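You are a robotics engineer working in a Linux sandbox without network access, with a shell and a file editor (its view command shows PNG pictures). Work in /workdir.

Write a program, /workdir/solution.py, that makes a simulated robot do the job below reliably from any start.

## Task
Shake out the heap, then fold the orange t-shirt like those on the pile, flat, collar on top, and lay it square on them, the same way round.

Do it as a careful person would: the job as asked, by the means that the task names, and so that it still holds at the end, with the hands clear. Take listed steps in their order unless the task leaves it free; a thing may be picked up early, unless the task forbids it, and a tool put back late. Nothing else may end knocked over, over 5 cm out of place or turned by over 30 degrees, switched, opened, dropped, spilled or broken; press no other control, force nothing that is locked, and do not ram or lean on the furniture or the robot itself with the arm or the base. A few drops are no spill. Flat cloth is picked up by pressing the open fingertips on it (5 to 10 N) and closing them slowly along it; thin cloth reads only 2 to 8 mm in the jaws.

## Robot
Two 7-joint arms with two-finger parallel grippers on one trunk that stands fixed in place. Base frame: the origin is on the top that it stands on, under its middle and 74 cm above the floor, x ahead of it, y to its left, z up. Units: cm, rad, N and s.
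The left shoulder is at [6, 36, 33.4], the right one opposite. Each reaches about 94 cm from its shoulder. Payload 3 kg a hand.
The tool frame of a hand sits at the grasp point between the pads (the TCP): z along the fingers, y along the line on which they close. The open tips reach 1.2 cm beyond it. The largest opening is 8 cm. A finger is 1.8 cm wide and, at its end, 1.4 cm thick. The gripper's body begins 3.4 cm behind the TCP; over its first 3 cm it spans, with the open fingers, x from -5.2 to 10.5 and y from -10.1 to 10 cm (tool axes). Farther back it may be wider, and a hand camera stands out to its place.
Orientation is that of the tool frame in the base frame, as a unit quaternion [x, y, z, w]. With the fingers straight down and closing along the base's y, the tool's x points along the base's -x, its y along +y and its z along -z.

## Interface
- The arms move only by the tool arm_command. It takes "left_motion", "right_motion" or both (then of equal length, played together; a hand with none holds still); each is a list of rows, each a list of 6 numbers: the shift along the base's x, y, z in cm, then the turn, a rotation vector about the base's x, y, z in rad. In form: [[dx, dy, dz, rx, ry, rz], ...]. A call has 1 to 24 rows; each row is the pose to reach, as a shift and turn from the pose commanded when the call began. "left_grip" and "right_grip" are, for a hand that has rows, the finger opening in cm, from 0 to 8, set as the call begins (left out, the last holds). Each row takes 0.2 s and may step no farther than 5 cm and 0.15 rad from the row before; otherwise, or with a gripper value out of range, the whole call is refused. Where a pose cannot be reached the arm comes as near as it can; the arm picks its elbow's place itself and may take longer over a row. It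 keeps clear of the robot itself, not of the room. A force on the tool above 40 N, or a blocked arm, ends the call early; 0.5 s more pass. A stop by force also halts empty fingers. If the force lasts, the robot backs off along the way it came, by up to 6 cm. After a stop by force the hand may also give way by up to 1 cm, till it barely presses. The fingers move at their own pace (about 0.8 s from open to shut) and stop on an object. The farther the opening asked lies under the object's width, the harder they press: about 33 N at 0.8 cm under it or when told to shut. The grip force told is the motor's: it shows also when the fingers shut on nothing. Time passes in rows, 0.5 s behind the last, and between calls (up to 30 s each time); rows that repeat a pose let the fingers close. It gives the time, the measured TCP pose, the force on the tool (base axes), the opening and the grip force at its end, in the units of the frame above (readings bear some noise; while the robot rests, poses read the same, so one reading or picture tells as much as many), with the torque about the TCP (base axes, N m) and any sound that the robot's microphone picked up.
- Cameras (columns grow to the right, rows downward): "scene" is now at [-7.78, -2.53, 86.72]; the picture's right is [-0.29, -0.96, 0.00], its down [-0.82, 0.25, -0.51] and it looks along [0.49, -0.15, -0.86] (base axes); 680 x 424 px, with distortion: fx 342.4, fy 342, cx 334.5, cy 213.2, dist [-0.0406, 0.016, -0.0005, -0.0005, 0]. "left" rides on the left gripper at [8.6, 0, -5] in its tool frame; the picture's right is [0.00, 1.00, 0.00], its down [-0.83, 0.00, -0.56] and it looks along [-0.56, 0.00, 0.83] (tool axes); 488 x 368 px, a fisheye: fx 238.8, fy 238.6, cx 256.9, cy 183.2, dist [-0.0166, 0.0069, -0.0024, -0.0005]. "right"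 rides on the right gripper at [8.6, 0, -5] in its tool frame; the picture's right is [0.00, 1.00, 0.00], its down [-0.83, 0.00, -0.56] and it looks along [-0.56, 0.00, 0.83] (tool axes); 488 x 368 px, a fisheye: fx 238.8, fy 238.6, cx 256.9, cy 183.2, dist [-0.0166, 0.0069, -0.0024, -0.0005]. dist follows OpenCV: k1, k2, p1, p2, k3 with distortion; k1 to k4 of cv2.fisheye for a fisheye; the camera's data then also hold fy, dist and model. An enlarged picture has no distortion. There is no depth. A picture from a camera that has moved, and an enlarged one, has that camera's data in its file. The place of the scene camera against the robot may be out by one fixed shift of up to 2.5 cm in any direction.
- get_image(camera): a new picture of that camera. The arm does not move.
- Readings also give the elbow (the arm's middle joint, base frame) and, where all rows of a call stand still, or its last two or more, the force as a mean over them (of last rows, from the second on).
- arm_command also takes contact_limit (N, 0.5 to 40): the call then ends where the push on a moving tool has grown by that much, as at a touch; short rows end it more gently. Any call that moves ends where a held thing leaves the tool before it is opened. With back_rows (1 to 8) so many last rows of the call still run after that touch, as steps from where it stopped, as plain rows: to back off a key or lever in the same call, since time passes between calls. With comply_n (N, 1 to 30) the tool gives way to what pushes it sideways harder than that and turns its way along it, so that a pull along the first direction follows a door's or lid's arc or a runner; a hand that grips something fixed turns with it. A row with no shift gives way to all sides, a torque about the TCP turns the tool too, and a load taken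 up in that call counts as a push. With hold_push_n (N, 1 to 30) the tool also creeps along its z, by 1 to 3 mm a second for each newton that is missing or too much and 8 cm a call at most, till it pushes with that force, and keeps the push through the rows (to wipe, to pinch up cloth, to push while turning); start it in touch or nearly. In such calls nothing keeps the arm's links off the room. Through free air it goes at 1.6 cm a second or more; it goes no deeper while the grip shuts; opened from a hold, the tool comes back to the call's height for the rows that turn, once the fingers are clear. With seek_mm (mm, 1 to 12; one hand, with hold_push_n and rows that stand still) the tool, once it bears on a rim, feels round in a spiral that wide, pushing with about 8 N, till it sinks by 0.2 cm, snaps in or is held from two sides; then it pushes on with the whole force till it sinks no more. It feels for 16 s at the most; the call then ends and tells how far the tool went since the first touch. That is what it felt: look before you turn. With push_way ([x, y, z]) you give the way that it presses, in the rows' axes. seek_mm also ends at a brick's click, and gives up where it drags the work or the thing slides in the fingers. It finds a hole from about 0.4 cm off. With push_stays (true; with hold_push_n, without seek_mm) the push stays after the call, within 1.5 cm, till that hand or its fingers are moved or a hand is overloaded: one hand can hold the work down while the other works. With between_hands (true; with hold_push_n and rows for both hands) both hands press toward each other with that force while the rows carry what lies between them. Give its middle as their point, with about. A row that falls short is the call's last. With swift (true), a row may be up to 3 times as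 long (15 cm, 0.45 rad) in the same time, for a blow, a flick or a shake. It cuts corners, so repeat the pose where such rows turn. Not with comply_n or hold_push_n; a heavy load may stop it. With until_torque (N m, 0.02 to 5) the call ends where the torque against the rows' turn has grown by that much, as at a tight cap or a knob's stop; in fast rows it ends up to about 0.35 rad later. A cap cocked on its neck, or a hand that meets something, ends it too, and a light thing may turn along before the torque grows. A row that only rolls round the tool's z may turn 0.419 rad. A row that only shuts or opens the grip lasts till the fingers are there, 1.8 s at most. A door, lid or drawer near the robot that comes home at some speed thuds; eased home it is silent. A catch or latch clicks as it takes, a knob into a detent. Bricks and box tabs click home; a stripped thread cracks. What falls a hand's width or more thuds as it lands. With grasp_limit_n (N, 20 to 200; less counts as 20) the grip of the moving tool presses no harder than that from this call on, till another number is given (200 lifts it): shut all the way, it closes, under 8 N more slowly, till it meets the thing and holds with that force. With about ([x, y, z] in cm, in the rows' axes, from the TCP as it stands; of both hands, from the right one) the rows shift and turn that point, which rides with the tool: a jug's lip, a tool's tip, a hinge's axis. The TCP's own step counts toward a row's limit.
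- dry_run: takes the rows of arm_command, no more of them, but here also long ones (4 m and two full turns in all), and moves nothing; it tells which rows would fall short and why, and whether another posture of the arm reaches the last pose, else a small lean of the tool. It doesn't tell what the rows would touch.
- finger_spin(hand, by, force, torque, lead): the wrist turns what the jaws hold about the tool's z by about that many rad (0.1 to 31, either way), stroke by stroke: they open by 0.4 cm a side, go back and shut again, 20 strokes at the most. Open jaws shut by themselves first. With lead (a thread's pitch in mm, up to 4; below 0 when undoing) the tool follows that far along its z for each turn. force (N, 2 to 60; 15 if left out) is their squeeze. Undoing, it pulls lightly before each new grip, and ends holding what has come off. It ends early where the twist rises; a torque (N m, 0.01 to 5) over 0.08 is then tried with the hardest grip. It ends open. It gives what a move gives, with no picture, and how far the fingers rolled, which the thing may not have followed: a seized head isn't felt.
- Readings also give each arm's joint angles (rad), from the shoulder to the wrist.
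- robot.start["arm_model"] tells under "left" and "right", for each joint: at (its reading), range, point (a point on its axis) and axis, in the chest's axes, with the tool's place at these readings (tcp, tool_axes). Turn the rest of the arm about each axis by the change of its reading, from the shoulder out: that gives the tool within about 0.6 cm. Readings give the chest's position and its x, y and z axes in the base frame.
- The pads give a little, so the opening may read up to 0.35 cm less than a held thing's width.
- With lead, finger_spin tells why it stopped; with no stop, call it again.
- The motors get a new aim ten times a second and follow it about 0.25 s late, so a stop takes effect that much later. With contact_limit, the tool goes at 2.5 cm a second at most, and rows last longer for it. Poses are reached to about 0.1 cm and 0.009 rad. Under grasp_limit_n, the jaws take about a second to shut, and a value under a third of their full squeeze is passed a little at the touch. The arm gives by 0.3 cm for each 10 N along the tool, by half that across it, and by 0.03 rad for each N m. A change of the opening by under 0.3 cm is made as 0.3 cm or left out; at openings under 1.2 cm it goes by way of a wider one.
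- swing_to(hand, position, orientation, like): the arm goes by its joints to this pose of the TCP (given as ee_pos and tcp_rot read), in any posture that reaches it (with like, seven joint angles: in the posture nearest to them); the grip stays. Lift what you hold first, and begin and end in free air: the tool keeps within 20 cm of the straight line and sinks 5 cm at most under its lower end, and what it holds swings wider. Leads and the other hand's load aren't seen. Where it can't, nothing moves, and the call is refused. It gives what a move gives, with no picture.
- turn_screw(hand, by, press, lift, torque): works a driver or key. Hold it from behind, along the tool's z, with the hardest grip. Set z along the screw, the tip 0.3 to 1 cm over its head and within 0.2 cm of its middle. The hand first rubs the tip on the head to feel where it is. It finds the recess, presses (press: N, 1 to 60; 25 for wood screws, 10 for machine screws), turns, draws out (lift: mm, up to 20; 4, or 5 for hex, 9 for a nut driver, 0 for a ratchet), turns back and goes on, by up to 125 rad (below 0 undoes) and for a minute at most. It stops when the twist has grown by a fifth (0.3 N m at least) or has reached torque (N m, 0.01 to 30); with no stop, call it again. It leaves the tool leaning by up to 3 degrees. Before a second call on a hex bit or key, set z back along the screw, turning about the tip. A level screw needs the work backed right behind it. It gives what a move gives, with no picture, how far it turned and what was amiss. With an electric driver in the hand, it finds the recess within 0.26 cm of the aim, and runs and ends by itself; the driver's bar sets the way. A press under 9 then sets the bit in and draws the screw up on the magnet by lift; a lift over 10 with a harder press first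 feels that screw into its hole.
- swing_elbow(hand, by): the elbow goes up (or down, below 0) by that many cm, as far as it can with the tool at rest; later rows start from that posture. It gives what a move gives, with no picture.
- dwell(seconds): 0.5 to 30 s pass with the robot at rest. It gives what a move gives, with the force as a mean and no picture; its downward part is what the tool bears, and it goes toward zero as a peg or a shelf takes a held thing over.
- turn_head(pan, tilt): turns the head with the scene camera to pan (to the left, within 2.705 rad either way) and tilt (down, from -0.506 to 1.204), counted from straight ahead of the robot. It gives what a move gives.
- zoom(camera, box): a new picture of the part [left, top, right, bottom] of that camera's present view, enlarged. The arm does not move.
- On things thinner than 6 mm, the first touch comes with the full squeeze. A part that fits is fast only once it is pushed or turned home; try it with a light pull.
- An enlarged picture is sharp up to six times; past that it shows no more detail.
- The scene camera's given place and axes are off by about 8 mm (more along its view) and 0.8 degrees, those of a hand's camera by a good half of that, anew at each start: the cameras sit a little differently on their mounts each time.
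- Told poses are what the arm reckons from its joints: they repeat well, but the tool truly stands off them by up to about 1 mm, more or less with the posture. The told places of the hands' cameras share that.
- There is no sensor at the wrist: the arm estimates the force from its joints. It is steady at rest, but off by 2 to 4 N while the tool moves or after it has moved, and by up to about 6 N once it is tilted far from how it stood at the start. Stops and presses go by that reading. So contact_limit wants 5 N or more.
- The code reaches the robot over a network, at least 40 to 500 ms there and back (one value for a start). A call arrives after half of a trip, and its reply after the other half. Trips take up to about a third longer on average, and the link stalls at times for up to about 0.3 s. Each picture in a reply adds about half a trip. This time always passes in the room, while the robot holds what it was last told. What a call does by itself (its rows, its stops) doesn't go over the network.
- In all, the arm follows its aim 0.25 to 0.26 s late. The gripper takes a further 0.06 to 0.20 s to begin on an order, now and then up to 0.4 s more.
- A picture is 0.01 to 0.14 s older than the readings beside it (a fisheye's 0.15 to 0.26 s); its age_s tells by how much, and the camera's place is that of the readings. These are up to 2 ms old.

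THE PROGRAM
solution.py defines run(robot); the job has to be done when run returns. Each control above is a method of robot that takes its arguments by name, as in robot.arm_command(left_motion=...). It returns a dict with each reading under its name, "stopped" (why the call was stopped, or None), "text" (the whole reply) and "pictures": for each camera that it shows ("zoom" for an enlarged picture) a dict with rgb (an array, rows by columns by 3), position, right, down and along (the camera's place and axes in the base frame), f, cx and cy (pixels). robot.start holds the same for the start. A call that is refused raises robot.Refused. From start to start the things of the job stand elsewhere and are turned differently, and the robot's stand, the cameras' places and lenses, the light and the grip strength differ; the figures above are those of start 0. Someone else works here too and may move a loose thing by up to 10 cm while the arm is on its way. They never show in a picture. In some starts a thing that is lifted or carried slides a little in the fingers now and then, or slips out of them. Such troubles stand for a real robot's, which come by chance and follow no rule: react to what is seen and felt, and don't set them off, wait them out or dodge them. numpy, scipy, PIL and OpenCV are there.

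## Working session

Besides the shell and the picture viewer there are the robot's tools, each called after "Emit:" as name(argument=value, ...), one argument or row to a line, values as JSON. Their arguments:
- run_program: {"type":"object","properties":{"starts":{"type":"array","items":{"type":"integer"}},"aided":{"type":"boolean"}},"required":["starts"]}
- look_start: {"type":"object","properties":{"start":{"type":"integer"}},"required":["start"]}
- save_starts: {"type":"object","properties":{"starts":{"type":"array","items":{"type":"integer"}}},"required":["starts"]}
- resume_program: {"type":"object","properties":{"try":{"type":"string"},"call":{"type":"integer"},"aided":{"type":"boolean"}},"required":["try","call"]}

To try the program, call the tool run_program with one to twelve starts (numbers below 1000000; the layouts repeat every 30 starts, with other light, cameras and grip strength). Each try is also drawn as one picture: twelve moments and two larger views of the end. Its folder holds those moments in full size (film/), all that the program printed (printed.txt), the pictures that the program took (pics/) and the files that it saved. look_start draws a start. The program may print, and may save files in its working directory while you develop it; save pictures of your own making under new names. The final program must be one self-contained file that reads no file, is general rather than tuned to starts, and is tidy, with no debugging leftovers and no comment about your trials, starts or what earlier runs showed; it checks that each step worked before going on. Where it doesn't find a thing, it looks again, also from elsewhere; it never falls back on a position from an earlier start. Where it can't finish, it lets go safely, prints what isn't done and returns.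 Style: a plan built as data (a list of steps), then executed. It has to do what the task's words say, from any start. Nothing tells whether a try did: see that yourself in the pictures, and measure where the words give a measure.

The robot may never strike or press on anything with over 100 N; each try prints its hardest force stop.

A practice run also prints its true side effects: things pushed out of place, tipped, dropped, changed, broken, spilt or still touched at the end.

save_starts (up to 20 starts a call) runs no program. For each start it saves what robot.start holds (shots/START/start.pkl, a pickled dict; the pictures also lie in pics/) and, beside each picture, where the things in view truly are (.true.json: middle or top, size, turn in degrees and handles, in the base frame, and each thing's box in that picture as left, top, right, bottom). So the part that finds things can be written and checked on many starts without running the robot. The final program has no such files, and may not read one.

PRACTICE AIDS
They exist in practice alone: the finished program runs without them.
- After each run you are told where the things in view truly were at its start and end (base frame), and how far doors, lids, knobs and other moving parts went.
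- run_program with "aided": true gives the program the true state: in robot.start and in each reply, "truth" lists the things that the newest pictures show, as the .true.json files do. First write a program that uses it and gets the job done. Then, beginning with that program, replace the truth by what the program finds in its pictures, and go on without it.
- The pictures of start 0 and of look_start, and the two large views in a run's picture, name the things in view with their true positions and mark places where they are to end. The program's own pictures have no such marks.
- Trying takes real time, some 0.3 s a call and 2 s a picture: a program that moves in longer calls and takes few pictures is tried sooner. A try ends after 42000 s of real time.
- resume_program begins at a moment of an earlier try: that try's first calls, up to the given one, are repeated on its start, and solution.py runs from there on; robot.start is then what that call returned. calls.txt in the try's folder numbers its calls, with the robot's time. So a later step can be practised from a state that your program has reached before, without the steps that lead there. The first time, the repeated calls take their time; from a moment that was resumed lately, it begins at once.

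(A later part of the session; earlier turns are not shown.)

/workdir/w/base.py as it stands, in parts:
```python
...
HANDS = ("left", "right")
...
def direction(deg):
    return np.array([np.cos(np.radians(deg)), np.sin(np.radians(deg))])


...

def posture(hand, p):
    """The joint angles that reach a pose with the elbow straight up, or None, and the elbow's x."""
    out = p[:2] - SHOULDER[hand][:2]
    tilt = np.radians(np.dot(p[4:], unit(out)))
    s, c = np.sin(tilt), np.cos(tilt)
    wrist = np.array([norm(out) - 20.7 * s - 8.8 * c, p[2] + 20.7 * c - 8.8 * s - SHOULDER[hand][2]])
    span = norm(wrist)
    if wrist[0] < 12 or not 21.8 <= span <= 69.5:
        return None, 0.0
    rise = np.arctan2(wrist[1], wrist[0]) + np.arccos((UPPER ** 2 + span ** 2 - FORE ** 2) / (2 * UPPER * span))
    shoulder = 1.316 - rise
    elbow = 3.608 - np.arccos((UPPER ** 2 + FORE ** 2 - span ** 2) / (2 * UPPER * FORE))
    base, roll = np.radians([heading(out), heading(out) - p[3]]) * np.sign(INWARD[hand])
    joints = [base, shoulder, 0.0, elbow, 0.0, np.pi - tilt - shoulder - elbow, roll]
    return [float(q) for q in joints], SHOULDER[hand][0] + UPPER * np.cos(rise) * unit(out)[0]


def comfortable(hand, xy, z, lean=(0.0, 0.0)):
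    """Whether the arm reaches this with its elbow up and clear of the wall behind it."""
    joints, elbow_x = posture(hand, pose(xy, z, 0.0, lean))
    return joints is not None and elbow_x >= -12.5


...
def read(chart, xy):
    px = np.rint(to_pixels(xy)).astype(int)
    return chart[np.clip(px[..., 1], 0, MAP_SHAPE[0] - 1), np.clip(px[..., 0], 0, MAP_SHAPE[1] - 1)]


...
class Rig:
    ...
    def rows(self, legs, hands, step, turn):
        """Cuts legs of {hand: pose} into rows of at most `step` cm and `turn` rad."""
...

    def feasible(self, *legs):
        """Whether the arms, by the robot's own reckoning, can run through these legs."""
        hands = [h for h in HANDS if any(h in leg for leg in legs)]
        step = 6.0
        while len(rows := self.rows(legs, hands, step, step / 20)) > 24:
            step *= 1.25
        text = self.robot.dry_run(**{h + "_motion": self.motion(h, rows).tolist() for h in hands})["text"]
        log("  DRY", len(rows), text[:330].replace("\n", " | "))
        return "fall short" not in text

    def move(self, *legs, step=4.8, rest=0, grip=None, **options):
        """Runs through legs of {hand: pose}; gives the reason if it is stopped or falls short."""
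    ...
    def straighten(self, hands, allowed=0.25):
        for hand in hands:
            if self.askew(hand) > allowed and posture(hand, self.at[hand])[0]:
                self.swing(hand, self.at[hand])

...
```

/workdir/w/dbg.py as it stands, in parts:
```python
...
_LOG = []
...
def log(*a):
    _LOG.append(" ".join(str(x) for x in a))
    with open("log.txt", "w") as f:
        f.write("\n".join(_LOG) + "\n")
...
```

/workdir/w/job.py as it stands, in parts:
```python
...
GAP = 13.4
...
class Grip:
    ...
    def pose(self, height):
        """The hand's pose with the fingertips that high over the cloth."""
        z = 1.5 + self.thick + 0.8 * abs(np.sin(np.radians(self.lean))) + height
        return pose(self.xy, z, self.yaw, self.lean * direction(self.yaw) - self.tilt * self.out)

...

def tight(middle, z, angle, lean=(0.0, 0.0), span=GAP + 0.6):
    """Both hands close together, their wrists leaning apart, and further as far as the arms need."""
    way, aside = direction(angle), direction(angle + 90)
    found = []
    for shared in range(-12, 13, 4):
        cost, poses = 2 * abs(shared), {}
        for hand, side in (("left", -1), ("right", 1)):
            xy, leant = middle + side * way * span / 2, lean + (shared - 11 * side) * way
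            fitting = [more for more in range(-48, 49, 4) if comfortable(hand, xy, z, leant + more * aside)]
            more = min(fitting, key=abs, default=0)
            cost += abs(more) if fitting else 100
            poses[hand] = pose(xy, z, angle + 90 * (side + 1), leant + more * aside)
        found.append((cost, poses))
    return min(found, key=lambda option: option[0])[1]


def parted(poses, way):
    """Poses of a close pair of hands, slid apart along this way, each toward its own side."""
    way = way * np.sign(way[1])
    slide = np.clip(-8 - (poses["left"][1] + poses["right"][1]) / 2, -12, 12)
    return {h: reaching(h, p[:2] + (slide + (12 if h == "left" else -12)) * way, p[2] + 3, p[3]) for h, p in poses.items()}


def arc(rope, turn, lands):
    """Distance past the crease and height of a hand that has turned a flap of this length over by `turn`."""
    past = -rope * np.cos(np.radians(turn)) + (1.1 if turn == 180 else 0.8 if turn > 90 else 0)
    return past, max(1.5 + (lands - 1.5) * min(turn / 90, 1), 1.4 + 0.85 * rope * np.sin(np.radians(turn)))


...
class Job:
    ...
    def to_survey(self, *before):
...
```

```bash
cd /workdir/runs; awk '/STEP fold_in_half/{f=1} f' 014_start0/log.txt | sed -e 's/F([^)]*)//g' | cut -c1-230 | grep -v "show\|aim" | head -14; echo;  awk '/STEP fold_in_half/{f=1} f' 014_start3/log.txt | sed -e 's/F([^)]*)//g' | cut -c1-200 | grep -v "show\|aim" | head -44
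```

```text
STEP fold_in_half
  t=82.0 l (48.8 10.9 17.2) w4.00  e15 q(0.8 0.1 -0.3 2.4 0.1 0.7 -2.6) r (35.3 -13.0 17.2) w4.00  e2 q(-0.0 -0.3 0.8 2.8 0.4 0.6 0.4) 11s  
  t=83.4 l (48.7 10.9 17.2) w4.00  e15 q(0.6 0.1 -0.1 2.4 0.0 0.7 -2.6) r (35.2 -13.1 17.2) w4.00  e2 q(-0.0 -0.3 0.8 2.8 0.4 0.6 0.4) 3s {'SWING': 'left'} 
  t=85.4 l (48.7 10.9 17.2) w4.00  e15 q(0.6 0.1 -0.1 2.4 0.0 0.7 -2.6) r (35.3 -13.1 17.2) w4.00  e6 q(0.6 -0.2 0.0 2.8 0.0 0.6 0.7) 4s {'SWING': 'right'} 
  t=88.7 l (48.8 10.9 14.2) w4.00  e24 q(-0.5 0.4 1.0 2.3 -0.4 0.9 -2.4) r (35.3 7.0 14.8) w4.00  e15 q(0.8 0.2 0.2 2.4 -0.4 0.5 1.3) 7s {'left_grip': 4.0, 'right_grip': 4.0} 
  OFF {'left': [49.0, 11.0, 14.0, -180.0, -12.0, -0.0], 'right': [35.0, 11.0, 14.0, 0.0, 12.0, 0.0]} ['right hand out of reach, approached as far as the arm can: row 6 (row 6: the arm would meet the other arm; short by 3.9 cm and 
  t=89.4 l (48.7 10.9 14.4) w4.00  e24 q(-0.5 0.4 1.0 2.3 -0.4 0.9 -2.4) r (35.3 10.9 14.3) w4.00  e16 q(0.8 0.3 0.2 2.3 -0.5 0.5 1.4) 3s  
  t=91.7 l (48.7 10.8 14.3) w4.00  e19 q(0.4 0.2 0.1 2.3 0.1 0.8 -2.7) r (35.3 10.9 14.3) w4.00  e16 q(0.8 0.3 0.2 2.3 -0.5 0.5 1.4) 5s {'SWING': 'left'} 
  t=93.5 l (48.7 10.7 2.2) w4.00  e26 q(0.4 0.5 0.1 2.3 0.2 0.5 -2.8) r (35.3 10.7 2.2) w4.00  e20 q(0.9 0.6 0.1 2.2 -0.7 0.4 1.6) 8s  
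  t=94.7 l (48.7 10.7 2.2) w4.00  e26 q(0.4 0.5 0.1 2.3 0.2 0.5 -2.8) r (35.3 10.7 2.2) w4.00  e20 q(0.9 0.6 0.1 2.2 -0.7 0.4 1.6) 3s {'hold_push_n': 7} 
  t=95.9 l (48.7 10.7 2.2) w0.40  e26 q(0.4 0.5 0.1 2.3 0.2 0.5 -2.8) r (35.3 10.7 2.2) w0.40  e20 q(0.9 0.6 0.1 2.2 -0.7 0.4 1.6) 4s {'left_grip': 0.0, 'right_grip': 0.0, 'hold_push_n': 7} 
PINCH {'left': ([48.7, 10.7], 1.3, -180, 12, 0.4), 'right': ([35.3, 10.7], 1.3, 0, 12, 0.4)}
  t=99.4 l (49.0 5.9 15.0) w0.40  e15 q(1.4 0.4 -0.8 2.1 0.4 1.0 -2.9) r (35.0 6.6 14.9) w0.40  e14 q(0.7 0.2 0.2 2.4 -0.4 0.4 1.3) 12s  
  OFF {'left': [49.0, -19.0, 5.0, -180.0, -11.0, 8.0], 'right': [35.0, -19.0, 5.0, 0.0, 11.0, 8.0]} ['right hand out of reach, approached as far as the arm can: row 9 (row 9: the arm would meet the other arm; short by 0.6 cm and 0

STEP fold_in_half
  t=93.5 l (48.7 9.7 17.3) w4.00  e15 q(0.8 0.1 -0.3 2.4 0.0 0.7 -2.6) r (35.3 -14.3 17.3) w4.00  e1 q(-0.0 -0.3 0.7 2.8 0.4 0.6 0.3) 16s  
  t=95.0 l (48.7 9.7 17.2) w4.00  e16 q(0.5 0.1 0.0 2.4 -0.0 0.7 -2.6) r (35.3 -14.3 17.3) w4.00  e1 q(-0.0 -0.3 0.7 2.8 0.4 0.6 0.3) 3s {'SWING': 'left'} 
  t=97.2 l (48.7 9.7 17.2) w4.00  e16 q(0.5 0.1 0.0 2.4 -0.0 0.7 -2.6) r (35.4 -14.3 17.3) w4.00  e6 q(0.6 -0.3 0.0 2.8 0.0 0.6 0.6) 5s {'SWING': 'right'} 
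  t=102.3 l (48.7 9.7 14.3) w4.00  e24 q(-0.4 0.4 0.9 2.2 -0.3 0.9 -2.4) r (35.1 9.7 14.1) w4.00  e-2 q(-0.9 -0.7 1.9 2.3 0.8 0.6 0.5) 12s {'left_grip': 4.0, 'right_grip': 4.0} 
  t=104.6 l (48.7 9.6 14.3) w4.00  e20 q(0.4 0.2 0.1 2.2 0.1 0.8 -2.7) r (35.2 9.6 14.2) w4.00  e-2 q(-0.9 -0.7 1.9 2.3 0.8 0.6 0.5) 8s {'SWING': 'left'} 
  t=109.6 l (48.7 9.6 14.2) w4.00  e20 q(0.4 0.2 0.1 2.2 0.1 0.8 -2.7) r (35.4 9.7 14.2) w4.00  e12 q(1.3 0.2 -0.3 2.3 -0.2 0.5 1.2) 14s {'SWING': 'right'} 
  t=112.2 l (48.7 9.4 2.3) w4.00  e26 q(0.4 0.5 0.1 2.2 0.1 0.6 -2.8) r (35.3 9.4 2.3) w4.00  e15 q(1.3 0.6 -0.3 2.3 -0.3 0.3 1.3) 12s  
  t=113.7 l (48.7 9.4 2.3) w4.00  e26 q(0.4 0.5 0.1 2.2 0.1 0.6 -2.8) r (35.3 9.4 2.3) w4.00  e15 q(1.3 0.6 -0.3 2.3 -0.3 0.3 1.3) 4s {'hold_push_n': 7} 
  t=115.0 l (48.7 9.4 2.3) w0.40  e26 q(0.4 0.5 0.1 2.2 0.1 0.6 -2.8) r (35.3 9.4 2.3) w0.40  e15 q(1.3 0.6 -0.3 2.3 -0.3 0.3 1.3) 4s {'left_grip': 0.0, 'right_grip': 0.0, 'hold_push_n': 7} 
PINCH {'left': ([48.7, 9.5], 1.3, -180, 12, 0.4), 'right': ([35.3, 9.5], 1.3, 0, 12, 0.4)}
  t=121.8 l (49.0 -21.8 4.9) w0.40  e30 q(0.6 1.1 0.6 1.1 -0.5 1.3 -2.0) r (34.9 -21.8 5.0) w0.40  e21 q(-0.3 0.2 0.4 2.8 -1.9 0.1 2.0) 16s  
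  t=123.3 l (49.0 -21.8 4.9) w4.00  e30 q(0.6 1.1 0.6 1.1 -0.5 1.3 -2.0) r (35.0 -21.9 4.9) w4.00  e21 q(-0.3 0.2 0.4 2.8 -1.9 0.1 2.0) 4s {'left_grip': 4.0, 'right_grip': 4.0} 
  t=126.1 l (49.0 -25.3 9.7) w4.00  e32 q(0.4 1.3 1.0 1.0 -0.9 1.4 -1.9) r (35.0 -25.3 6.4) w4.00  e17 q(-0.4 0.1 0.5 3.0 -0.9 0.0 1.0) 6s  
  OFF {'left': [49.0, -1.0, 17.0, -180.0, 0.0, 0.0], 'right': [35.0, -25.0, 17.0, 0.0, 0.0, 0.0]} ["right hand out of reach, approached as far as the arm can: row 2 (row 2: the arm can't take that pos
  t=127.1 l (49.0 -22.7 11.6) w4.00  e33 q(0.3 1.2 1.1 1.2 -0.9 1.4 -1.8) r (35.0 -25.4 6.5) w4.00  e16 q(-0.4 0.1 0.6 3.0 -0.9 0.0 1.0) 3s  
  OFF {'left': [49.0, -1.0, 17.0, -180.0, 0.0, 0.0], 'right': [35.0, -25.0, 17.0, 0.0, 0.0, 0.0]} ["right hand out of reach, approached as far as the arm can: row 1 (row 1: the arm can't take that pos
  t=130.6 l (48.9 -1.2 17.2) w4.00  e32 q(-0.5 0.8 1.3 2.1 -1.0 1.1 -1.8) r (35.0 -25.4 17.3) w4.00  e2 q(0.7 -0.5 -0.5 3.0 -0.4 0.7 0.6) 6s  
  t=133.8 l (35.0 2.1 42.0) w4.00  e4 q(0.9 -0.4 -0.0 2.2 0.0 1.3 -0.7) r (35.0 -25.4 17.2) w4.00  e2 q(0.7 -0.5 -0.5 3.0 -0.4 0.7 0.6) 6s {'SWING': 'left'} 
  t=137.4 l (35.0 2.0 42.0) w4.00  e4 q(0.9 -0.4 -0.0 2.2 0.0 1.3 -0.7) r (36.0 -30.0 42.0) w4.00  e-11 q(0.2 -0.8 -0.0 2.5 -0.0 1.4 -1.4) 6s {'SWING': 'right'} 
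MEASURE packet [ 41.9 -14.2] -90 18.2 x 22.8 fill 0.98 jut -0.2
STEP lay_on_pile
  t=140.6 l (36.0 24.9 39.9) w4.00  e-3 q(0.7 -0.7 -0.1 2.5 -0.4 1.5 -0.9) r (36.0 -30.0 42.0) w4.00  e-11 q(0.2 -0.8 -0.0 2.5 -0.0 1.4 -1.4) 10s  
  t=142.4 l (50.0 25.1 40.0) w4.00  e7 q(0.7 -0.3 -0.2 2.1 -0.4 1.4 -1.1) r (36.0 -30.0 42.0) w4.00  e-11 q(0.2 -0.8 -0.0 2.5 -0.0 1.4 -1.4) 4s  
pile [33.3 30.6] 3.25 18.2 x 21.5 way -25 print 27.5 fill 1.01 jut 0.9
  t=144.5 l (34.9 1.9 42.0) w4.00  e4 q(0.9 -0.4 0.0 2.2 0.0 1.3 -0.7) r (36.0 -30.0 42.0) w4.00  e-11 q(0.2 -0.8 -0.0 2.5 -0.0 1.4 -1.4) 5s {'SWING': 'left'} 
  t=147.9 l (48.7 4.1 17.8) w4.00  e16 q(0.8 0.2 -0.2 2.3 0.1 0.7 -2.5) r (35.2 -20.0 17.8) w4.00  e-2 q(-0.0 -0.5 0.6 2.9 0.4 0.7 0.2) 6s  
  t=149.9 l (48.7 4.1 17.8) w4.00  e16 q(0.8 0.2 -0.2 2.3 0.0 0.7 -2.5) r (35.3 -20.0 17.8) w4.00  e2 q(0.5 -0.4 0.0 2.9 0.0 0.6 0.5) 4s {'SWING': 'right'} 
  t=152.4 l (48.5 -4.3 14.7) w4.50  e24 q(0.4 0.4 0.3 1.9 -0.0 0.9 -2.4) r (35.1 -4.2 14.9) w4.50  e10 q(0.4 -0.0 0.4 2.7 -0.4 0.4 1.2) 4s {'left_grip': 4.5, 'right_grip': 4.5} 
  t=155.4 l (48.6 -4.8 2.8) w4.50  e30 q(0.3 0.7 0.4 2.0 -0.1 0.6 -2.4) r (35.2 -4.7 2.7) w4.50  e22 q(0.5 0.4 0.2 2.5 -1.1 0.3 1.8) 8s  
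  t=157.2 l (48.6 -4.7 2.8) w4.50  e30 q(0.3 0.7 0.4 2.0 -0.1 0.6 -2.4) r (35.2 -4.7 2.7) w4.50  e22 q(0.5 0.4 0.2 2.5 -1.1 0.3 1.8) 3s {'hold_push_n': 7} 
  t=158.6 l (48.6 -4.7 2.8) w0.40  e30 q(0.3 0.7 0.4 2.0 -0.1 0.6 -2.4) r (35.2 -4.7 2.7) w0.40  e22 q(0.5 0.4 0.2 2.5 -1.1 0.3 1.8) 3s {'left_grip': 0.0, 'right_grip': 0.0, 'hold_push_n': 7} 
PINCH {'left': ([48.6, -4.7], 1.5, -180, 12, 0.4), 'right': ([35.2, -4.7], 1.5, 0, 12, 0.4)}
  t=161.8 l (47.0 -12.7 32.6) w0.40  e22 q(0.4 0.4 0.5 1.6 -0.1 1.3 -2.2) r (32.9 -12.8 32.7) w0.40  e-7 q(0.6 -0.7 0.2 2.7 -0.0 0.9 0.7) 6s  
  t=166.7 l (44.9 10.3 32.6) w0.40  e15 q(-1.4 0.6 2.0 2.3 -0.4 1.1 -1.1) r (39.0 -2.3 32.5) w0.40  e5 q(0.9 -0.3 -0.1 2.5 0.1 0.8 -0.4) 10s  
  t=170.3 l (38.9 35.7 31.6) w0.40  e10 q(-1.7 0.7 2.0 2.3 -0.4 1.8 -1.4) r (33.1 22.9 31.6) w0.40  e15 q(1.0 0.3 -0.0 1.8 0.7 1.1 -0.5) 7s  
  DRY 11 every row is in reach
PLACE 0.5 45
  t=173.1 l (27.0 41.3 30.1) w0.40  e2 q(-2.1 0.9 2.1 2.6 -0.5 2.0 -1.4) r (21.0 28.6 30.1) w0.40  e13 q(1.1 0.3 0.1 1.9 1.0 1.0 -0.5) 5s  
  t=177.8 l (45.4 32.6 6.7) w0.40  e27 q(-1.0 0.9 1.1 2.1 -0.7 1.5 -1.3) r (39.5 20.0 6.6) w0.40  e23 q(0.9 0.7 -0.0 1.7 1.0 1.0 -1.0) 8s  
  t=179.2 l (45.4 32.6 6.7) w4.50  e27 q(-1.0 0.9 1.1 2.1 -0.7 1.5 -1.3) r (39.5 20.0 6.6) w4.50  e23 q(0.9 0.7 -0.0 1.7 1.0 1.0 -1.0) 3s {'left_grip': 4.5, 'right_grip': 4.5} 
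  t=185.3 l (46.0 40.0 30.1) w4.50  e3 q(-2.1 0.8 2.2 2.5 -0.8 1.3 -1.0) r (42.1 -55.0 30.0) w4.50  e-4 q(0.5 -0.7 -0.9 2.5 -0.6 1.1 -1.6) 10s  
  t=187.1 l (36.0 25.0 39.9) w4.50  e5 q(-1.9 0.8 2.6 2.4 -0.6 1.7 -0.6) r (42.1 -55.0 30.0) w4.50  e-4 q(0.5 -0.7 -0.9 2.5 -0.6 1.1 -1.6) 3s  
  t=189.1 l (50.1 24.9 40.0) w4.50  e11 q(-1.7 0.4 2.3 2.1 -0.6 1.5 -0.9) r (42.1 -55.0 30.0) w4.50  e-4 q(0.5 -0.7 -0.9 2.5 -0.6 1.1 -1.6) 5s  
```

```bash
cd /workdir/w; python3 - <<'E'
s=open('base.py').read()
def rep(a,b,cnt=1):
    global s
    assert a in s, a
    s=s.replace(a,b)
def cut(a,b,new):
    global s
    i=s.index(a); j=s.index(b,i); s=s[:i]+new+s[j:]
rep('def posture(hand, p):','def posture(hand, p, margin=0.0):')
rep('not 21.8 <= span <= 69.5:','not 21.8 + margin <= span <= 69.5 - margin / 2:')
rep('def comfortable(hand, xy, z, lean=(0.0, 0.0)):','def comfortable(hand, xy, z, lean=(0.0, 0.0), margin=0.0):')
rep('posture(hand, pose(xy, z, 0.0, lean))','posture(hand, pose(xy, z, 0.0, lean), margin)')
rep('''        step = 6.0
        while len(rows := self.rows(legs, hands, step, step / 20)) > 24:
            step *= 1.25
''','''        while len(rows := self.rows(legs, hands, step, step / 25)) > 24:
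            step *= 1.15
''')
rep('def feasible(self, *legs):','def feasible(self, *legs, step=4.8):')
open('base.py','w').write(s)
s=open('job.py').read()
cut('def tight(','def parted(','''def tight(middle, z, angle, lean=(0.0, 0.0), apart=(11, 11), splay=0, span=GAP + 0.6):
    """Both hands close together, their wrists leaning apart, and further as far as the arms need."""
    way, aside = direction(angle), direction(angle + 90)
    found = []
    for shared in range(-12, 13, 4):
        cost, poses = 2 * abs(shared), {}
        for hand, side, away in zip(HANDS, (-1, 1), apart):
            xy, leant = middle + side * way * span / 2, lean + (shared - away * side) * way - side * splay * aside
            fitting = [more for more in range(-48, 49, 4) if comfortable(hand, xy, z, leant + more * aside, 2.5)]
            more = min(fitting, key=abs, default=0)
            cost += abs(more) if fitting else 100
            poses[hand] = pose(xy, z, angle + 90 * (side + 1), leant + more * aside)
        found.append((cost, poses))
    return min(found, key=lambda option: option[0])[1]


''')
open('job.py','w').write(s)
E
cat > e3.py <<'E'
def run(robot):
    job = Job(robot); rig = job.rig; case = int(abs(robot.start["left_ee_pos"][0]) * 100) % 12
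    job.to_survey()
    up = np.array([0., -1]); 
    def brief(legs, step=3.6):
        ok = rig.feasible(*legs, step=step); t = _LOG.pop(); return "ok" if ok else t[6:150]
    for y in ((11, 4) if case % 2 else (7, 11)):
        m = np.array([42., y]); hov = tight(m, 12 if case % 3 else 10, -180, span=GAP)
        rig.move(parted(hov, up)); rig.straighten(HANDS)
        for ap, sp in itertools.product(((12, 12), (20, 12), (20, 20)), (0, 12)):
            log("HOVER", y, ap, sp, brief([tight(m, hov["left"][2], -180, apart=ap, splay=sp, span=GAP), tight(m, 5, -180, apart=(12, 12), span=GAP), tight(m, 2.5, -180, apart=(12, 12), span=GAP)], 4.8))
        rig.move(tight(m, hov["left"][2], -180, apart=(20, 12), splay=12 * (case // 2 % 2), span=GAP)); rig.move(tight(m, 5, -180, apart=(12, 12), span=GAP), tight(m, 2.5, -180, apart=(12, 12), span=GAP))
        for ap, sp in itertools.product(((11, 11), (20, 11), (20, 20), (28, 11)), (0, 12, 22)):
            start = m - 6 * up
            legs = [tight(m - up, 3.5, -180), tight(start, 4.0, -180)]
            for turn in (30, 60, 90, 120, 150, 180):
                past, z = arc(17, turn, 5.0); c = start + (17 + past) * up; w = np.clip((c[1] + 15) / 15, 0, 1)
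                legs.append(tight(c, z, -180, apart=11 + w * (np.array(ap) - 11), splay=sp * w))
            legs += [tight(c + 3 * up, 5.3, -180), tight(c + 2 * up, 9, -180), tight(c - 10 * up, 16, -180)]
            log("ARC", y, ap, sp, brief(legs))
        rig.move(tight(m, 12, -180, apart=(20, 12), splay=12)); rig.move(parted(hov, up)); job.to_survey()
E
cat dbg.py base.py job.py e3.py > ../solution.py
```

```text
(no output)
```

Emit:
run_program(
  starts=[0,1,2,3,4,6,9,15],
  aided=true,
)

```text
start 0: the program ran to its end; ended at 50 s after 55 calls; force stops 0; side effects: none; picture: runs/015_start0/film.png
truly, at the start (base frame, cm): orange t-shirt middle [39.4, -17.6, 2.7], its own corners (two of the hem, then the upper outer ends) [[38.8, -16.8, 0.1], [39.7, -22.6, 0.1], [40.3, -26.6, 0.2], [38.2, -8.5, 0.1]], the middle of its top edge [34.6, -27.2, 0.3], 24% lying open
truly, at the end (base frame, cm): orange t-shirt middle [39.4, -17.6, 2.7], its own corners (two of the hem, then the upper outer ends) [[38.8, -16.8, 0.1], [39.7, -22.6, 0.1], [40.3, -26.6, 0.2], [38.2, -8.5, 0.1]], the middle of its top edge [34.6, -27.2, 0.3], 24% lying open

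start 1: the program ran to its end; ended at 54 s after 54 calls; force stops 0; side effects: none; picture: runs/015_start1/film.png
truly, at the start (base frame, cm): orange t-shirt middle [40.8, -19.8, 2.8], its own corners (two of the hem, then the upper outer ends) [[46.9, -22.1, 0.2], [44.7, -13.1, 0.2], [41.9, -10.2, 0.1], [44.5, -28.3, 0.1]], the middle of its top edge [31.0, -16.9, 0.2], 20% lying open
truly, at the end (base frame, cm): orange t-shirt middle [40.8, -19.8, 2.8], its own corners (two of the hem, then the upper outer ends) [[46.9, -22.1, 0.2], [44.7, -13.1, 0.2], [41.9, -10.2, 0.1], [44.5, -28.3, 0.1]], the middle of its top edge [31.0, -16.9, 0.2], 20% lying open

start 2: the program ran to its end; ended at 47 s after 54 calls; force stops 0; side effects: none; picture: runs/015_start2/film.png
truly, at the start (base frame, cm): orange t-shirt middle [40.7, -18.8, 2.8], its own corners (two of the hem, then the upper outer ends) [[46.1, -15.0, 0.2], [37.4, -11.8, 0.2], [33.5, -12.5, 0.1], [49.9, -20.4, 0.1]], the middle of its top edge [32.9, -25.3, 0.2], 20% lying open
truly, at the end (base frame, cm): orange t-shirt middle [40.7, -18.8, 2.8], its own corners (two of the hem, then the upper outer ends) [[46.1, -15.0, 0.2], [37.4, -11.8, 0.2], [33.5, -12.5, 0.1], [49.9, -20.4, 0.1]], the middle of its top edge [32.9, -25.3, 0.2], 20% lying open

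start 3: the program ran to its end; ended at 61 s after 55 calls; force stops 0; side effects: none; picture: runs/015_start3/film.png
truly, at the start (base frame, cm): orange t-shirt middle [40.3, -18.3, 2.8], its own corners (two of the hem, then the upper outer ends) [[42.3, -12.1, 0.2], [33.5, -14.7, 0.2], [30.7, -17.6, 0.1], [48.6, -14.2, 0.1]], the middle of its top edge [37.8, -28.2, 0.2], 20% lying open
truly, at the end (base frame, cm): orange t-shirt middle [40.3, -18.3, 2.8], its own corners (two of the hem, then the upper outer ends) [[42.3, -12.1, 0.2], [33.5, -14.7, 0.2], [30.7, -17.6, 0.1], [48.6, -14.2, 0.1]], the middle of its top edge [37.8, -28.2, 0.2], 20% lying open

start 4: the program ran to its end; ended at 55 s after 54 calls; force stops 0; side effects: none; picture: runs/015_start4/film.png
truly, at the start (base frame, cm): orange t-shirt middle [38.8, -19.0, 2.8], its own corners (two of the hem, then the upper outer ends) [[32.3, -17.9, 0.2], [36.2, -26.3, 0.2], [39.4, -28.6, 0.1], [33.5, -11.3, 0.1]], the middle of its top edge [48.9, -20.0, 0.2], 20% lying open
truly, at the end (base frame, cm): orange t-shirt middle [38.8, -19.0, 2.8], its own corners (two of the hem, then the upper outer ends) [[32.3, -17.9, 0.2], [36.2, -26.3, 0.2], [39.4, -28.6, 0.1], [33.5, -11.3, 0.1]], the middle of its top edge [48.9, -20.0, 0.2], 20% lying open

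start 6: the program ran to its end; ended at 60 s after 55 calls; force stops 0; side effects: none; picture: runs/015_start6/film.png
truly, at the start (base frame, cm): orange t-shirt middle [41.5, -19.4, 2.7], its own corners (two of the hem, then the upper outer ends) [[42.5, -19.0, 0.1], [36.6, -18.4, 0.1], [32.6, -17.9, 0.2], [50.6, -20.4, 0.1]], the middle of its top edge [33.4, -12.3, 0.3], 24% lying open
truly, at the end (base frame, cm): orange t-shirt middle [41.5, -19.4, 2.7], its own corners (two of the hem, then the upper outer ends) [[42.5, -19.0, 0.1], [36.6, -18.4, 0.1], [32.6, -17.9, 0.2], [50.6, -20.4, 0.1]], the middle of its top edge [33.4, -12.3, 0.3], 24% lying open

start 9: the program ran to its end; ended at 64 s after 55 calls; force stops 0; side effects: none; picture: runs/015_start9/film.png
truly, at the start (base frame, cm): orange t-shirt middle [40.5, -17.8, 2.7], its own corners (two of the hem, then the upper outer ends) [[40.5, -16.7, 0.1], [37.8, -21.9, 0.1], [35.8, -25.4, 0.2], [45.0, -9.8, 0.1]], the middle of its top edge [30.9, -22.4, 0.3], 25% lying open
truly, at the end (base frame, cm): orange t-shirt middle [40.5, -17.8, 2.7], its own corners (two of the hem, then the upper outer ends) [[40.5, -16.7, 0.1], [37.8, -21.9, 0.1], [35.8, -25.4, 0.2], [45.0, -9.8, 0.1]], the middle of its top edge [30.9, -22.4, 0.3], 25% lying open

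start 15: the program ran to its end; ended at 51 s after 54 calls; force stops 0; side effects: none; picture: runs/015_start15/film.png
truly, at the start (base frame, cm): orange t-shirt middle [39.2, -17.7, 2.7], its own corners (two of the hem, then the upper outer ends) [[38.5, -17.0, 0.1], [40.2, -22.6, 0.1], [41.2, -26.4, 0.2], [36.8, -8.9, 0.1]], the middle of its top edge [35.7, -27.8, 0.3], 24% lying open
truly, at the end (base frame, cm): orange t-shirt middle [39.2, -17.7, 2.7], its own corners (two of the hem, then the upper outer ends) [[38.5, -17.0, 0.1], [40.2, -22.6, 0.1], [41.2, -26.4, 0.2], [36.8, -8.9, 0.1]], the middle of its top edge [35.7, -27.8, 0.3], 24% lying open
```

```bash
cd /workdir; grep -h "^HOVER\|^ARC\|OFF" runs/015_start{0,1,2,3,4,6,9,15}/log.txt | cut -c1-220 | head -200; ls runs | tail -15
```

```text
HOVER 11 (12, 12) 0 9 right hand would fall short: row 6 (row 6: the arm would meet the other arm; short by 3.7 cm and 0.035 rad; another posture of the arm reaches
HOVER 11 (12, 12) 12 ok
HOVER 11 (20, 12) 0 ok
HOVER 11 (20, 12) 12 ok
HOVER 11 (20, 20) 0 ok
HOVER 11 (20, 20) 12 ok
ARC 11 (11, 11) 0 ok
ARC 11 (11, 11) 12 ok
ARC 11 (11, 11) 22 ok
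ARC 11 (20, 11) 0 ok
ARC 11 (20, 11) 12 ok
ARC 11 (20, 11) 22 ok
ARC 11 (20, 20) 0 ok
ARC 11 (20, 20) 12 ok
ARC 11 (20, 20) 22 ok
ARC 11 (28, 11) 0 ok
ARC 11 (28, 11) 12 ok
ARC 11 (28, 11) 22 ok
HOVER 4 (12, 12) 0 9 right hand would fall short: row 6 (row 6: the arm would meet the other arm; short by 3.9 cm and 0.035 rad; another posture of the arm reaches
HOVER 4 (12, 12) 12 ok
HOVER 4 (20, 12) 0 ok
HOVER 4 (20, 12) 12 ok
HOVER 4 (20, 20) 0 ok
HOVER 4 (20, 20) 12 ok
ARC 4 (11, 11) 0 ok
ARC 4 (11, 11) 12 ok
ARC 4 (11, 11) 22 ok
ARC 4 (20, 11) 0 ok
ARC 4 (20, 11) 12 ok
ARC 4 (20, 11) 22 ok
ARC 4 (20, 20) 0 ok
ARC 4 (20, 20) 12 ok
ARC 4 (20, 20) 22 ok
ARC 4 (28, 11) 0 ok
ARC 4 (28, 11) 12 ok
ARC 4 (28, 11) 22 ok
HOVER 7 (12, 12) 0 9 right hand would fall short: row 6 (row 6: the arm would meet the other arm; short by 4.0 cm and 0.035 rad; another posture of the arm reaches
HOVER 7 (12, 12) 12 ok
HOVER 7 (20, 12) 0 ok
HOVER 7 (20, 12) 12 ok
HOVER 7 (20, 20) 0 ok
HOVER 7 (20, 20) 12 ok
ARC 7 (11, 11) 0 24 left hand would fall short: row 11, 12, 13 (row 11: the arm would meet the other arm; short by 4.2 cm and 0.0 rad; another posture of the arm
ARC 7 (11, 11) 12 24 left hand would fall short: row 12 (row 12: the arm would meet the other arm; short by 3.4 cm and 0.0 rad; another posture of the arm reaches
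ARC 7 (11, 11) 22 22 left hand would fall short: row 11 (row 11: the arm would meet the other arm; short by 1.7 cm and 0.017 rad; another posture of the arm reach
ARC 7 (20, 11) 0 24 left hand would fall short: row 12 (row 12: the arm would meet the other arm; short by 1.4 cm and 0.0 rad; another posture of the arm reaches
ARC 7 (20, 11) 12 24 left hand would fall short: row 13 (row 13: the arm would meet the other arm; short by 0.5 cm and 0.0 rad; another posture of the arm reaches
ARC 7 (20, 11) 22 22 left hand would fall short: row 11 (row 11: the arm would meet the other arm; short by 0.4 cm and 0.0 rad; another posture of the arm reaches
ARC 7 (20, 20) 0 24 left hand would fall short: row 12 (row 12: the arm would meet the other arm; short by 0.5 cm and 0.0 rad; another posture of the arm reaches
ARC 7 (20, 20) 12 24 left hand would fall short: row 13 (row 13: the arm would meet the other arm; short by 3.4 cm and 0.0 rad; another posture of the arm reaches
ARC 7 (20, 20) 22 22 left hand would fall short: row 11 (row 11: the arm would meet the other arm; short by 0.4 cm and 0.0 rad; another posture of the arm reaches
ARC 7 (28, 11) 0 24 left hand would fall short: row 12 (row 12: the arm would meet the other arm; short by 1.5 cm and 0.0 rad; another posture of the arm reaches
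ARC 7 (28, 11) 12 24 left hand would fall short: row 12 (row 12: the arm would meet the other arm; short by 0.5 cm and 0.0 rad; another posture of the arm reaches
ARC 7 (28, 11) 22 23 left hand would fall short: row 13 (row 13: the arm would meet the other arm; short by 3.4 cm and 0.035 rad; another posture of the arm reach
HOVER 11 (12, 12) 0 9 right hand would fall short: row 6 (row 6: the arm would meet the other arm; short by 4.0 cm and 0.035 rad; another posture of the arm reaches
HOVER 11 (12, 12) 12 ok
HOVER 11 (20, 12) 0 ok
HOVER 11 (20, 12) 12 ok
HOVER 11 (20, 20) 0 ok
HOVER 11 (20, 20) 12 ok
ARC 11 (11, 11) 0 ok
ARC 11 (11, 11) 12 ok
ARC 11 (11, 11) 22 ok
ARC 11 (20, 11) 0 ok
ARC 11 (20, 11) 12 ok
ARC 11 (20, 11) 22 ok
ARC 11 (20, 20) 0 ok
ARC 11 (20, 20) 12 ok
ARC 11 (20, 20) 22 ok
ARC 11 (28, 11) 0 ok
ARC 11 (28, 11) 12 ok
ARC 11 (28, 11) 22 ok
HOVER 7 (12, 12) 0 9 right hand would fall short: row 6 (row 6: the arm would meet the other arm; short by 4.0 cm and 0.035 rad; another posture of the arm reaches
HOVER 7 (12, 12) 12 ok
HOVER 7 (20, 12) 0 ok
HOVER 7 (20, 12) 12 ok
HOVER 7 (20, 20) 0 ok
HOVER 7 (20, 20) 12 ok
ARC 7 (11, 11) 0 ok
ARC 7 (11, 11) 12 ok
ARC 7 (11, 11) 22 ok
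ARC 7 (20, 11) 0 ok
ARC 7 (20, 11) 12 ok
ARC 7 (20, 11) 22 ok
ARC 7 (20, 20) 0 24 right hand would fall short: row 17 (row 17: the arm would meet the other arm; short by 0.4 cm and 0.052 rad; another posture of the arm reac
ARC 7 (20, 20) 12 24 right hand would fall short: row 17 (row 17: the arm would meet the other arm; short by 0.4 cm and 0.052 rad; another posture of the arm reac
ARC 7 (20, 20) 22 ok
ARC 7 (28, 11) 0 ok
ARC 7 (28, 11) 12 ok
ARC 7 (28, 11) 22 ok
HOVER 11 (12, 12) 0 9 right hand would fall short: row 6 (row 6: the arm would meet the other arm; short by 3.7 cm and 0.035 rad; another posture of the arm reaches
HOVER 11 (12, 12) 12 ok
HOVER 11 (20, 12) 0 ok
HOVER 11 (20, 12) 12 ok
HOVER 11 (20, 20) 0 ok
HOVER 11 (20, 20) 12 ok
ARC 11 (11, 11) 0 ok
ARC 11 (11, 11) 12 ok
ARC 11 (11, 11) 22 ok
ARC 11 (20, 11) 0 ok
ARC 11 (20, 11) 12 ok
ARC 11 (20, 11) 22 ok
ARC 11 (20, 20) 0 ok
ARC 11 (20, 20) 12 ok
ARC 11 (20, 20) 22 ok
ARC 11 (28, 11) 0 ok
ARC 11 (28, 11) 12 ok
ARC 11 (28, 11) 22 ok
HOVER 11 (12, 12) 0 9 right hand would fall short: row 6 (row 6: the arm would meet the other arm; short by 3.9 cm and 0.035 rad; another posture of the arm reaches
HOVER 11 (12, 12) 12 ok
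HOVER 11 (20, 12) 0 ok
HOVER 11 (20, 12) 12 ok
HOVER 11 (20, 20) 0 ok
HOVER 11 (20, 20) 12 ok
ARC 11 (11, 11) 0 ok
ARC 11 (11, 11) 12 ok
ARC 11 (11, 11) 22 ok
ARC 11 (20, 11) 0 ok
ARC 11 (20, 11) 12 ok
ARC 11 (20, 11) 22 ok
ARC 11 (20, 20) 0 ok
ARC 11 (20, 20) 12 ok
ARC 11 (20, 20) 22 ok
ARC 11 (28, 11) 0 ok
ARC 11 (28, 11) 12 ok
ARC 11 (28, 11) 22 ok
HOVER 4 (12, 12) 0 9 right hand would fall short: row 6 (row 6: the arm would meet the other arm; short by 3.5 cm and 0.035 rad; another posture of the arm reaches
HOVER 4 (12, 12) 12 ok
HOVER 4 (20, 12) 0 ok
HOVER 4 (20, 12) 12 ok
HOVER 4 (20, 20) 0 ok
HOVER 4 (20, 20) 12 ok
ARC 4 (11, 11) 0 ok
ARC 4 (11, 11) 12 ok
ARC 4 (11, 11) 22 24 right hand would fall short: row 15 (row 15: the arm would meet the other arm; short by 1.6 cm and 0.105 rad; another posture of the arm reac
ARC 4 (20, 11) 0 ok
ARC 4 (20, 11) 12 ok
ARC 4 (20, 11) 22 24 right hand would fall short: row 15 (row 15: the arm would meet the other arm; short by 1.6 cm and 0.105 rad; another posture of the arm reac
ARC 4 (20, 20) 0 23 right hand would fall short: row 14 (row 14: the arm would meet the other arm; short by 1.6 cm and 0.105 rad; another posture of the arm reac
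ARC 4 (20, 20) 12 23 right hand would fall short: row 14 (row 14: the arm would meet the other arm; short by 1.6 cm and 0.105 rad; another posture of the arm reac
ARC 4 (20, 20) 22 ok
ARC 4 (28, 11) 0 ok
ARC 4 (28, 11) 12 ok
ARC 4 (28, 11) 22 24 right hand would fall short: row 15 (row 15: the arm would meet the other arm; short by 1.6 cm and 0.105 rad; another posture of the arm reac
HOVER 11 (12, 12) 0 9 right hand would fall short: row 6 (row 6: the arm would meet the other arm; short by 4.0 cm and 0.035 rad; another posture of the arm reaches
HOVER 11 (12, 12) 12 ok
HOVER 11 (20, 12) 0 ok
HOVER 11 (20, 12) 12 ok
HOVER 11 (20, 20) 0 ok
HOVER 11 (20, 20) 12 ok
ARC 11 (11, 11) 0 ok
ARC 11 (11, 11) 12 ok
ARC 11 (11, 11) 22 ok
ARC 11 (20, 11) 0 ok
ARC 11 (20, 11) 12 ok
ARC 11 (20, 11) 22 ok
ARC 11 (20, 20) 0 ok
ARC 11 (20, 20) 12 ok
ARC 11 (20, 20) 22 ok
ARC 11 (28, 11) 0 ok
ARC 11 (28, 11) 12 ok
ARC 11 (28, 11) 22 ok
HOVER 4 (12, 12) 0 9 right hand would fall short: row 6 (row 6: the arm would meet the other arm; short by 3.9 cm and 0.035 rad; another posture of the arm reaches
HOVER 4 (12, 12) 12 ok
HOVER 4 (20, 12) 0 ok
HOVER 4 (20, 12) 12 ok
HOVER 4 (20, 20) 0 ok
HOVER 4 (20, 20) 12 ok
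ARC 4 (11, 11) 0 ok
ARC 4 (11, 11) 12 ok
ARC 4 (11, 11) 22 ok
ARC 4 (20, 11) 0 ok
ARC 4 (20, 11) 12 ok
ARC 4 (20, 11) 22 ok
ARC 4 (20, 20) 0 ok
ARC 4 (20, 20) 12 ok
ARC 4 (20, 20) 22 ok
ARC 4 (28, 11) 0 ok
ARC 4 (28, 11) 12 ok
ARC 4 (28, 11) 22 ok
HOVER 7 (12, 12) 0 ok
HOVER 7 (12, 12) 12 ok
HOVER 7 (20, 12) 0 ok
HOVER 7 (20, 12) 12 ok
HOVER 7 (20, 20) 0 ok
HOVER 7 (20, 20) 12 ok
ARC 7 (11, 11) 0 ok
ARC 7 (11, 11) 12 ok
ARC 7 (11, 11) 22 ok
ARC 7 (20, 11) 0 ok
ARC 7 (20, 11) 12 ok
ARC 7 (20, 11) 22 ok
ARC 7 (20, 20) 0 ok
ARC 7 (20, 20) 12 24 right hand would fall short: row 17 (row 17: the arm would meet the other arm; short by 0.4 cm and 0.052 rad; another posture of the arm reac
ARC 7 (20, 20) 22 ok
ARC 7 (28, 11) 0 ok
ARC 7 (28, 11) 12 ok
ARC 7 (28, 11) 22 ok
HOVER 11 (12, 12) 0 9 right hand would fall short: row 6 (row 6: the arm would meet the other arm; short by 3.9 cm and 0.035 rad; another posture of the arm reaches
HOVER 11 (12, 12) 12 ok
014_start20
014_start23
014_start3
014_start4
014_start6
014_start7
014_start9
015_start0
015_start1
015_start15
015_start2
015_start3
015_start4
015_start6
015_start9
```

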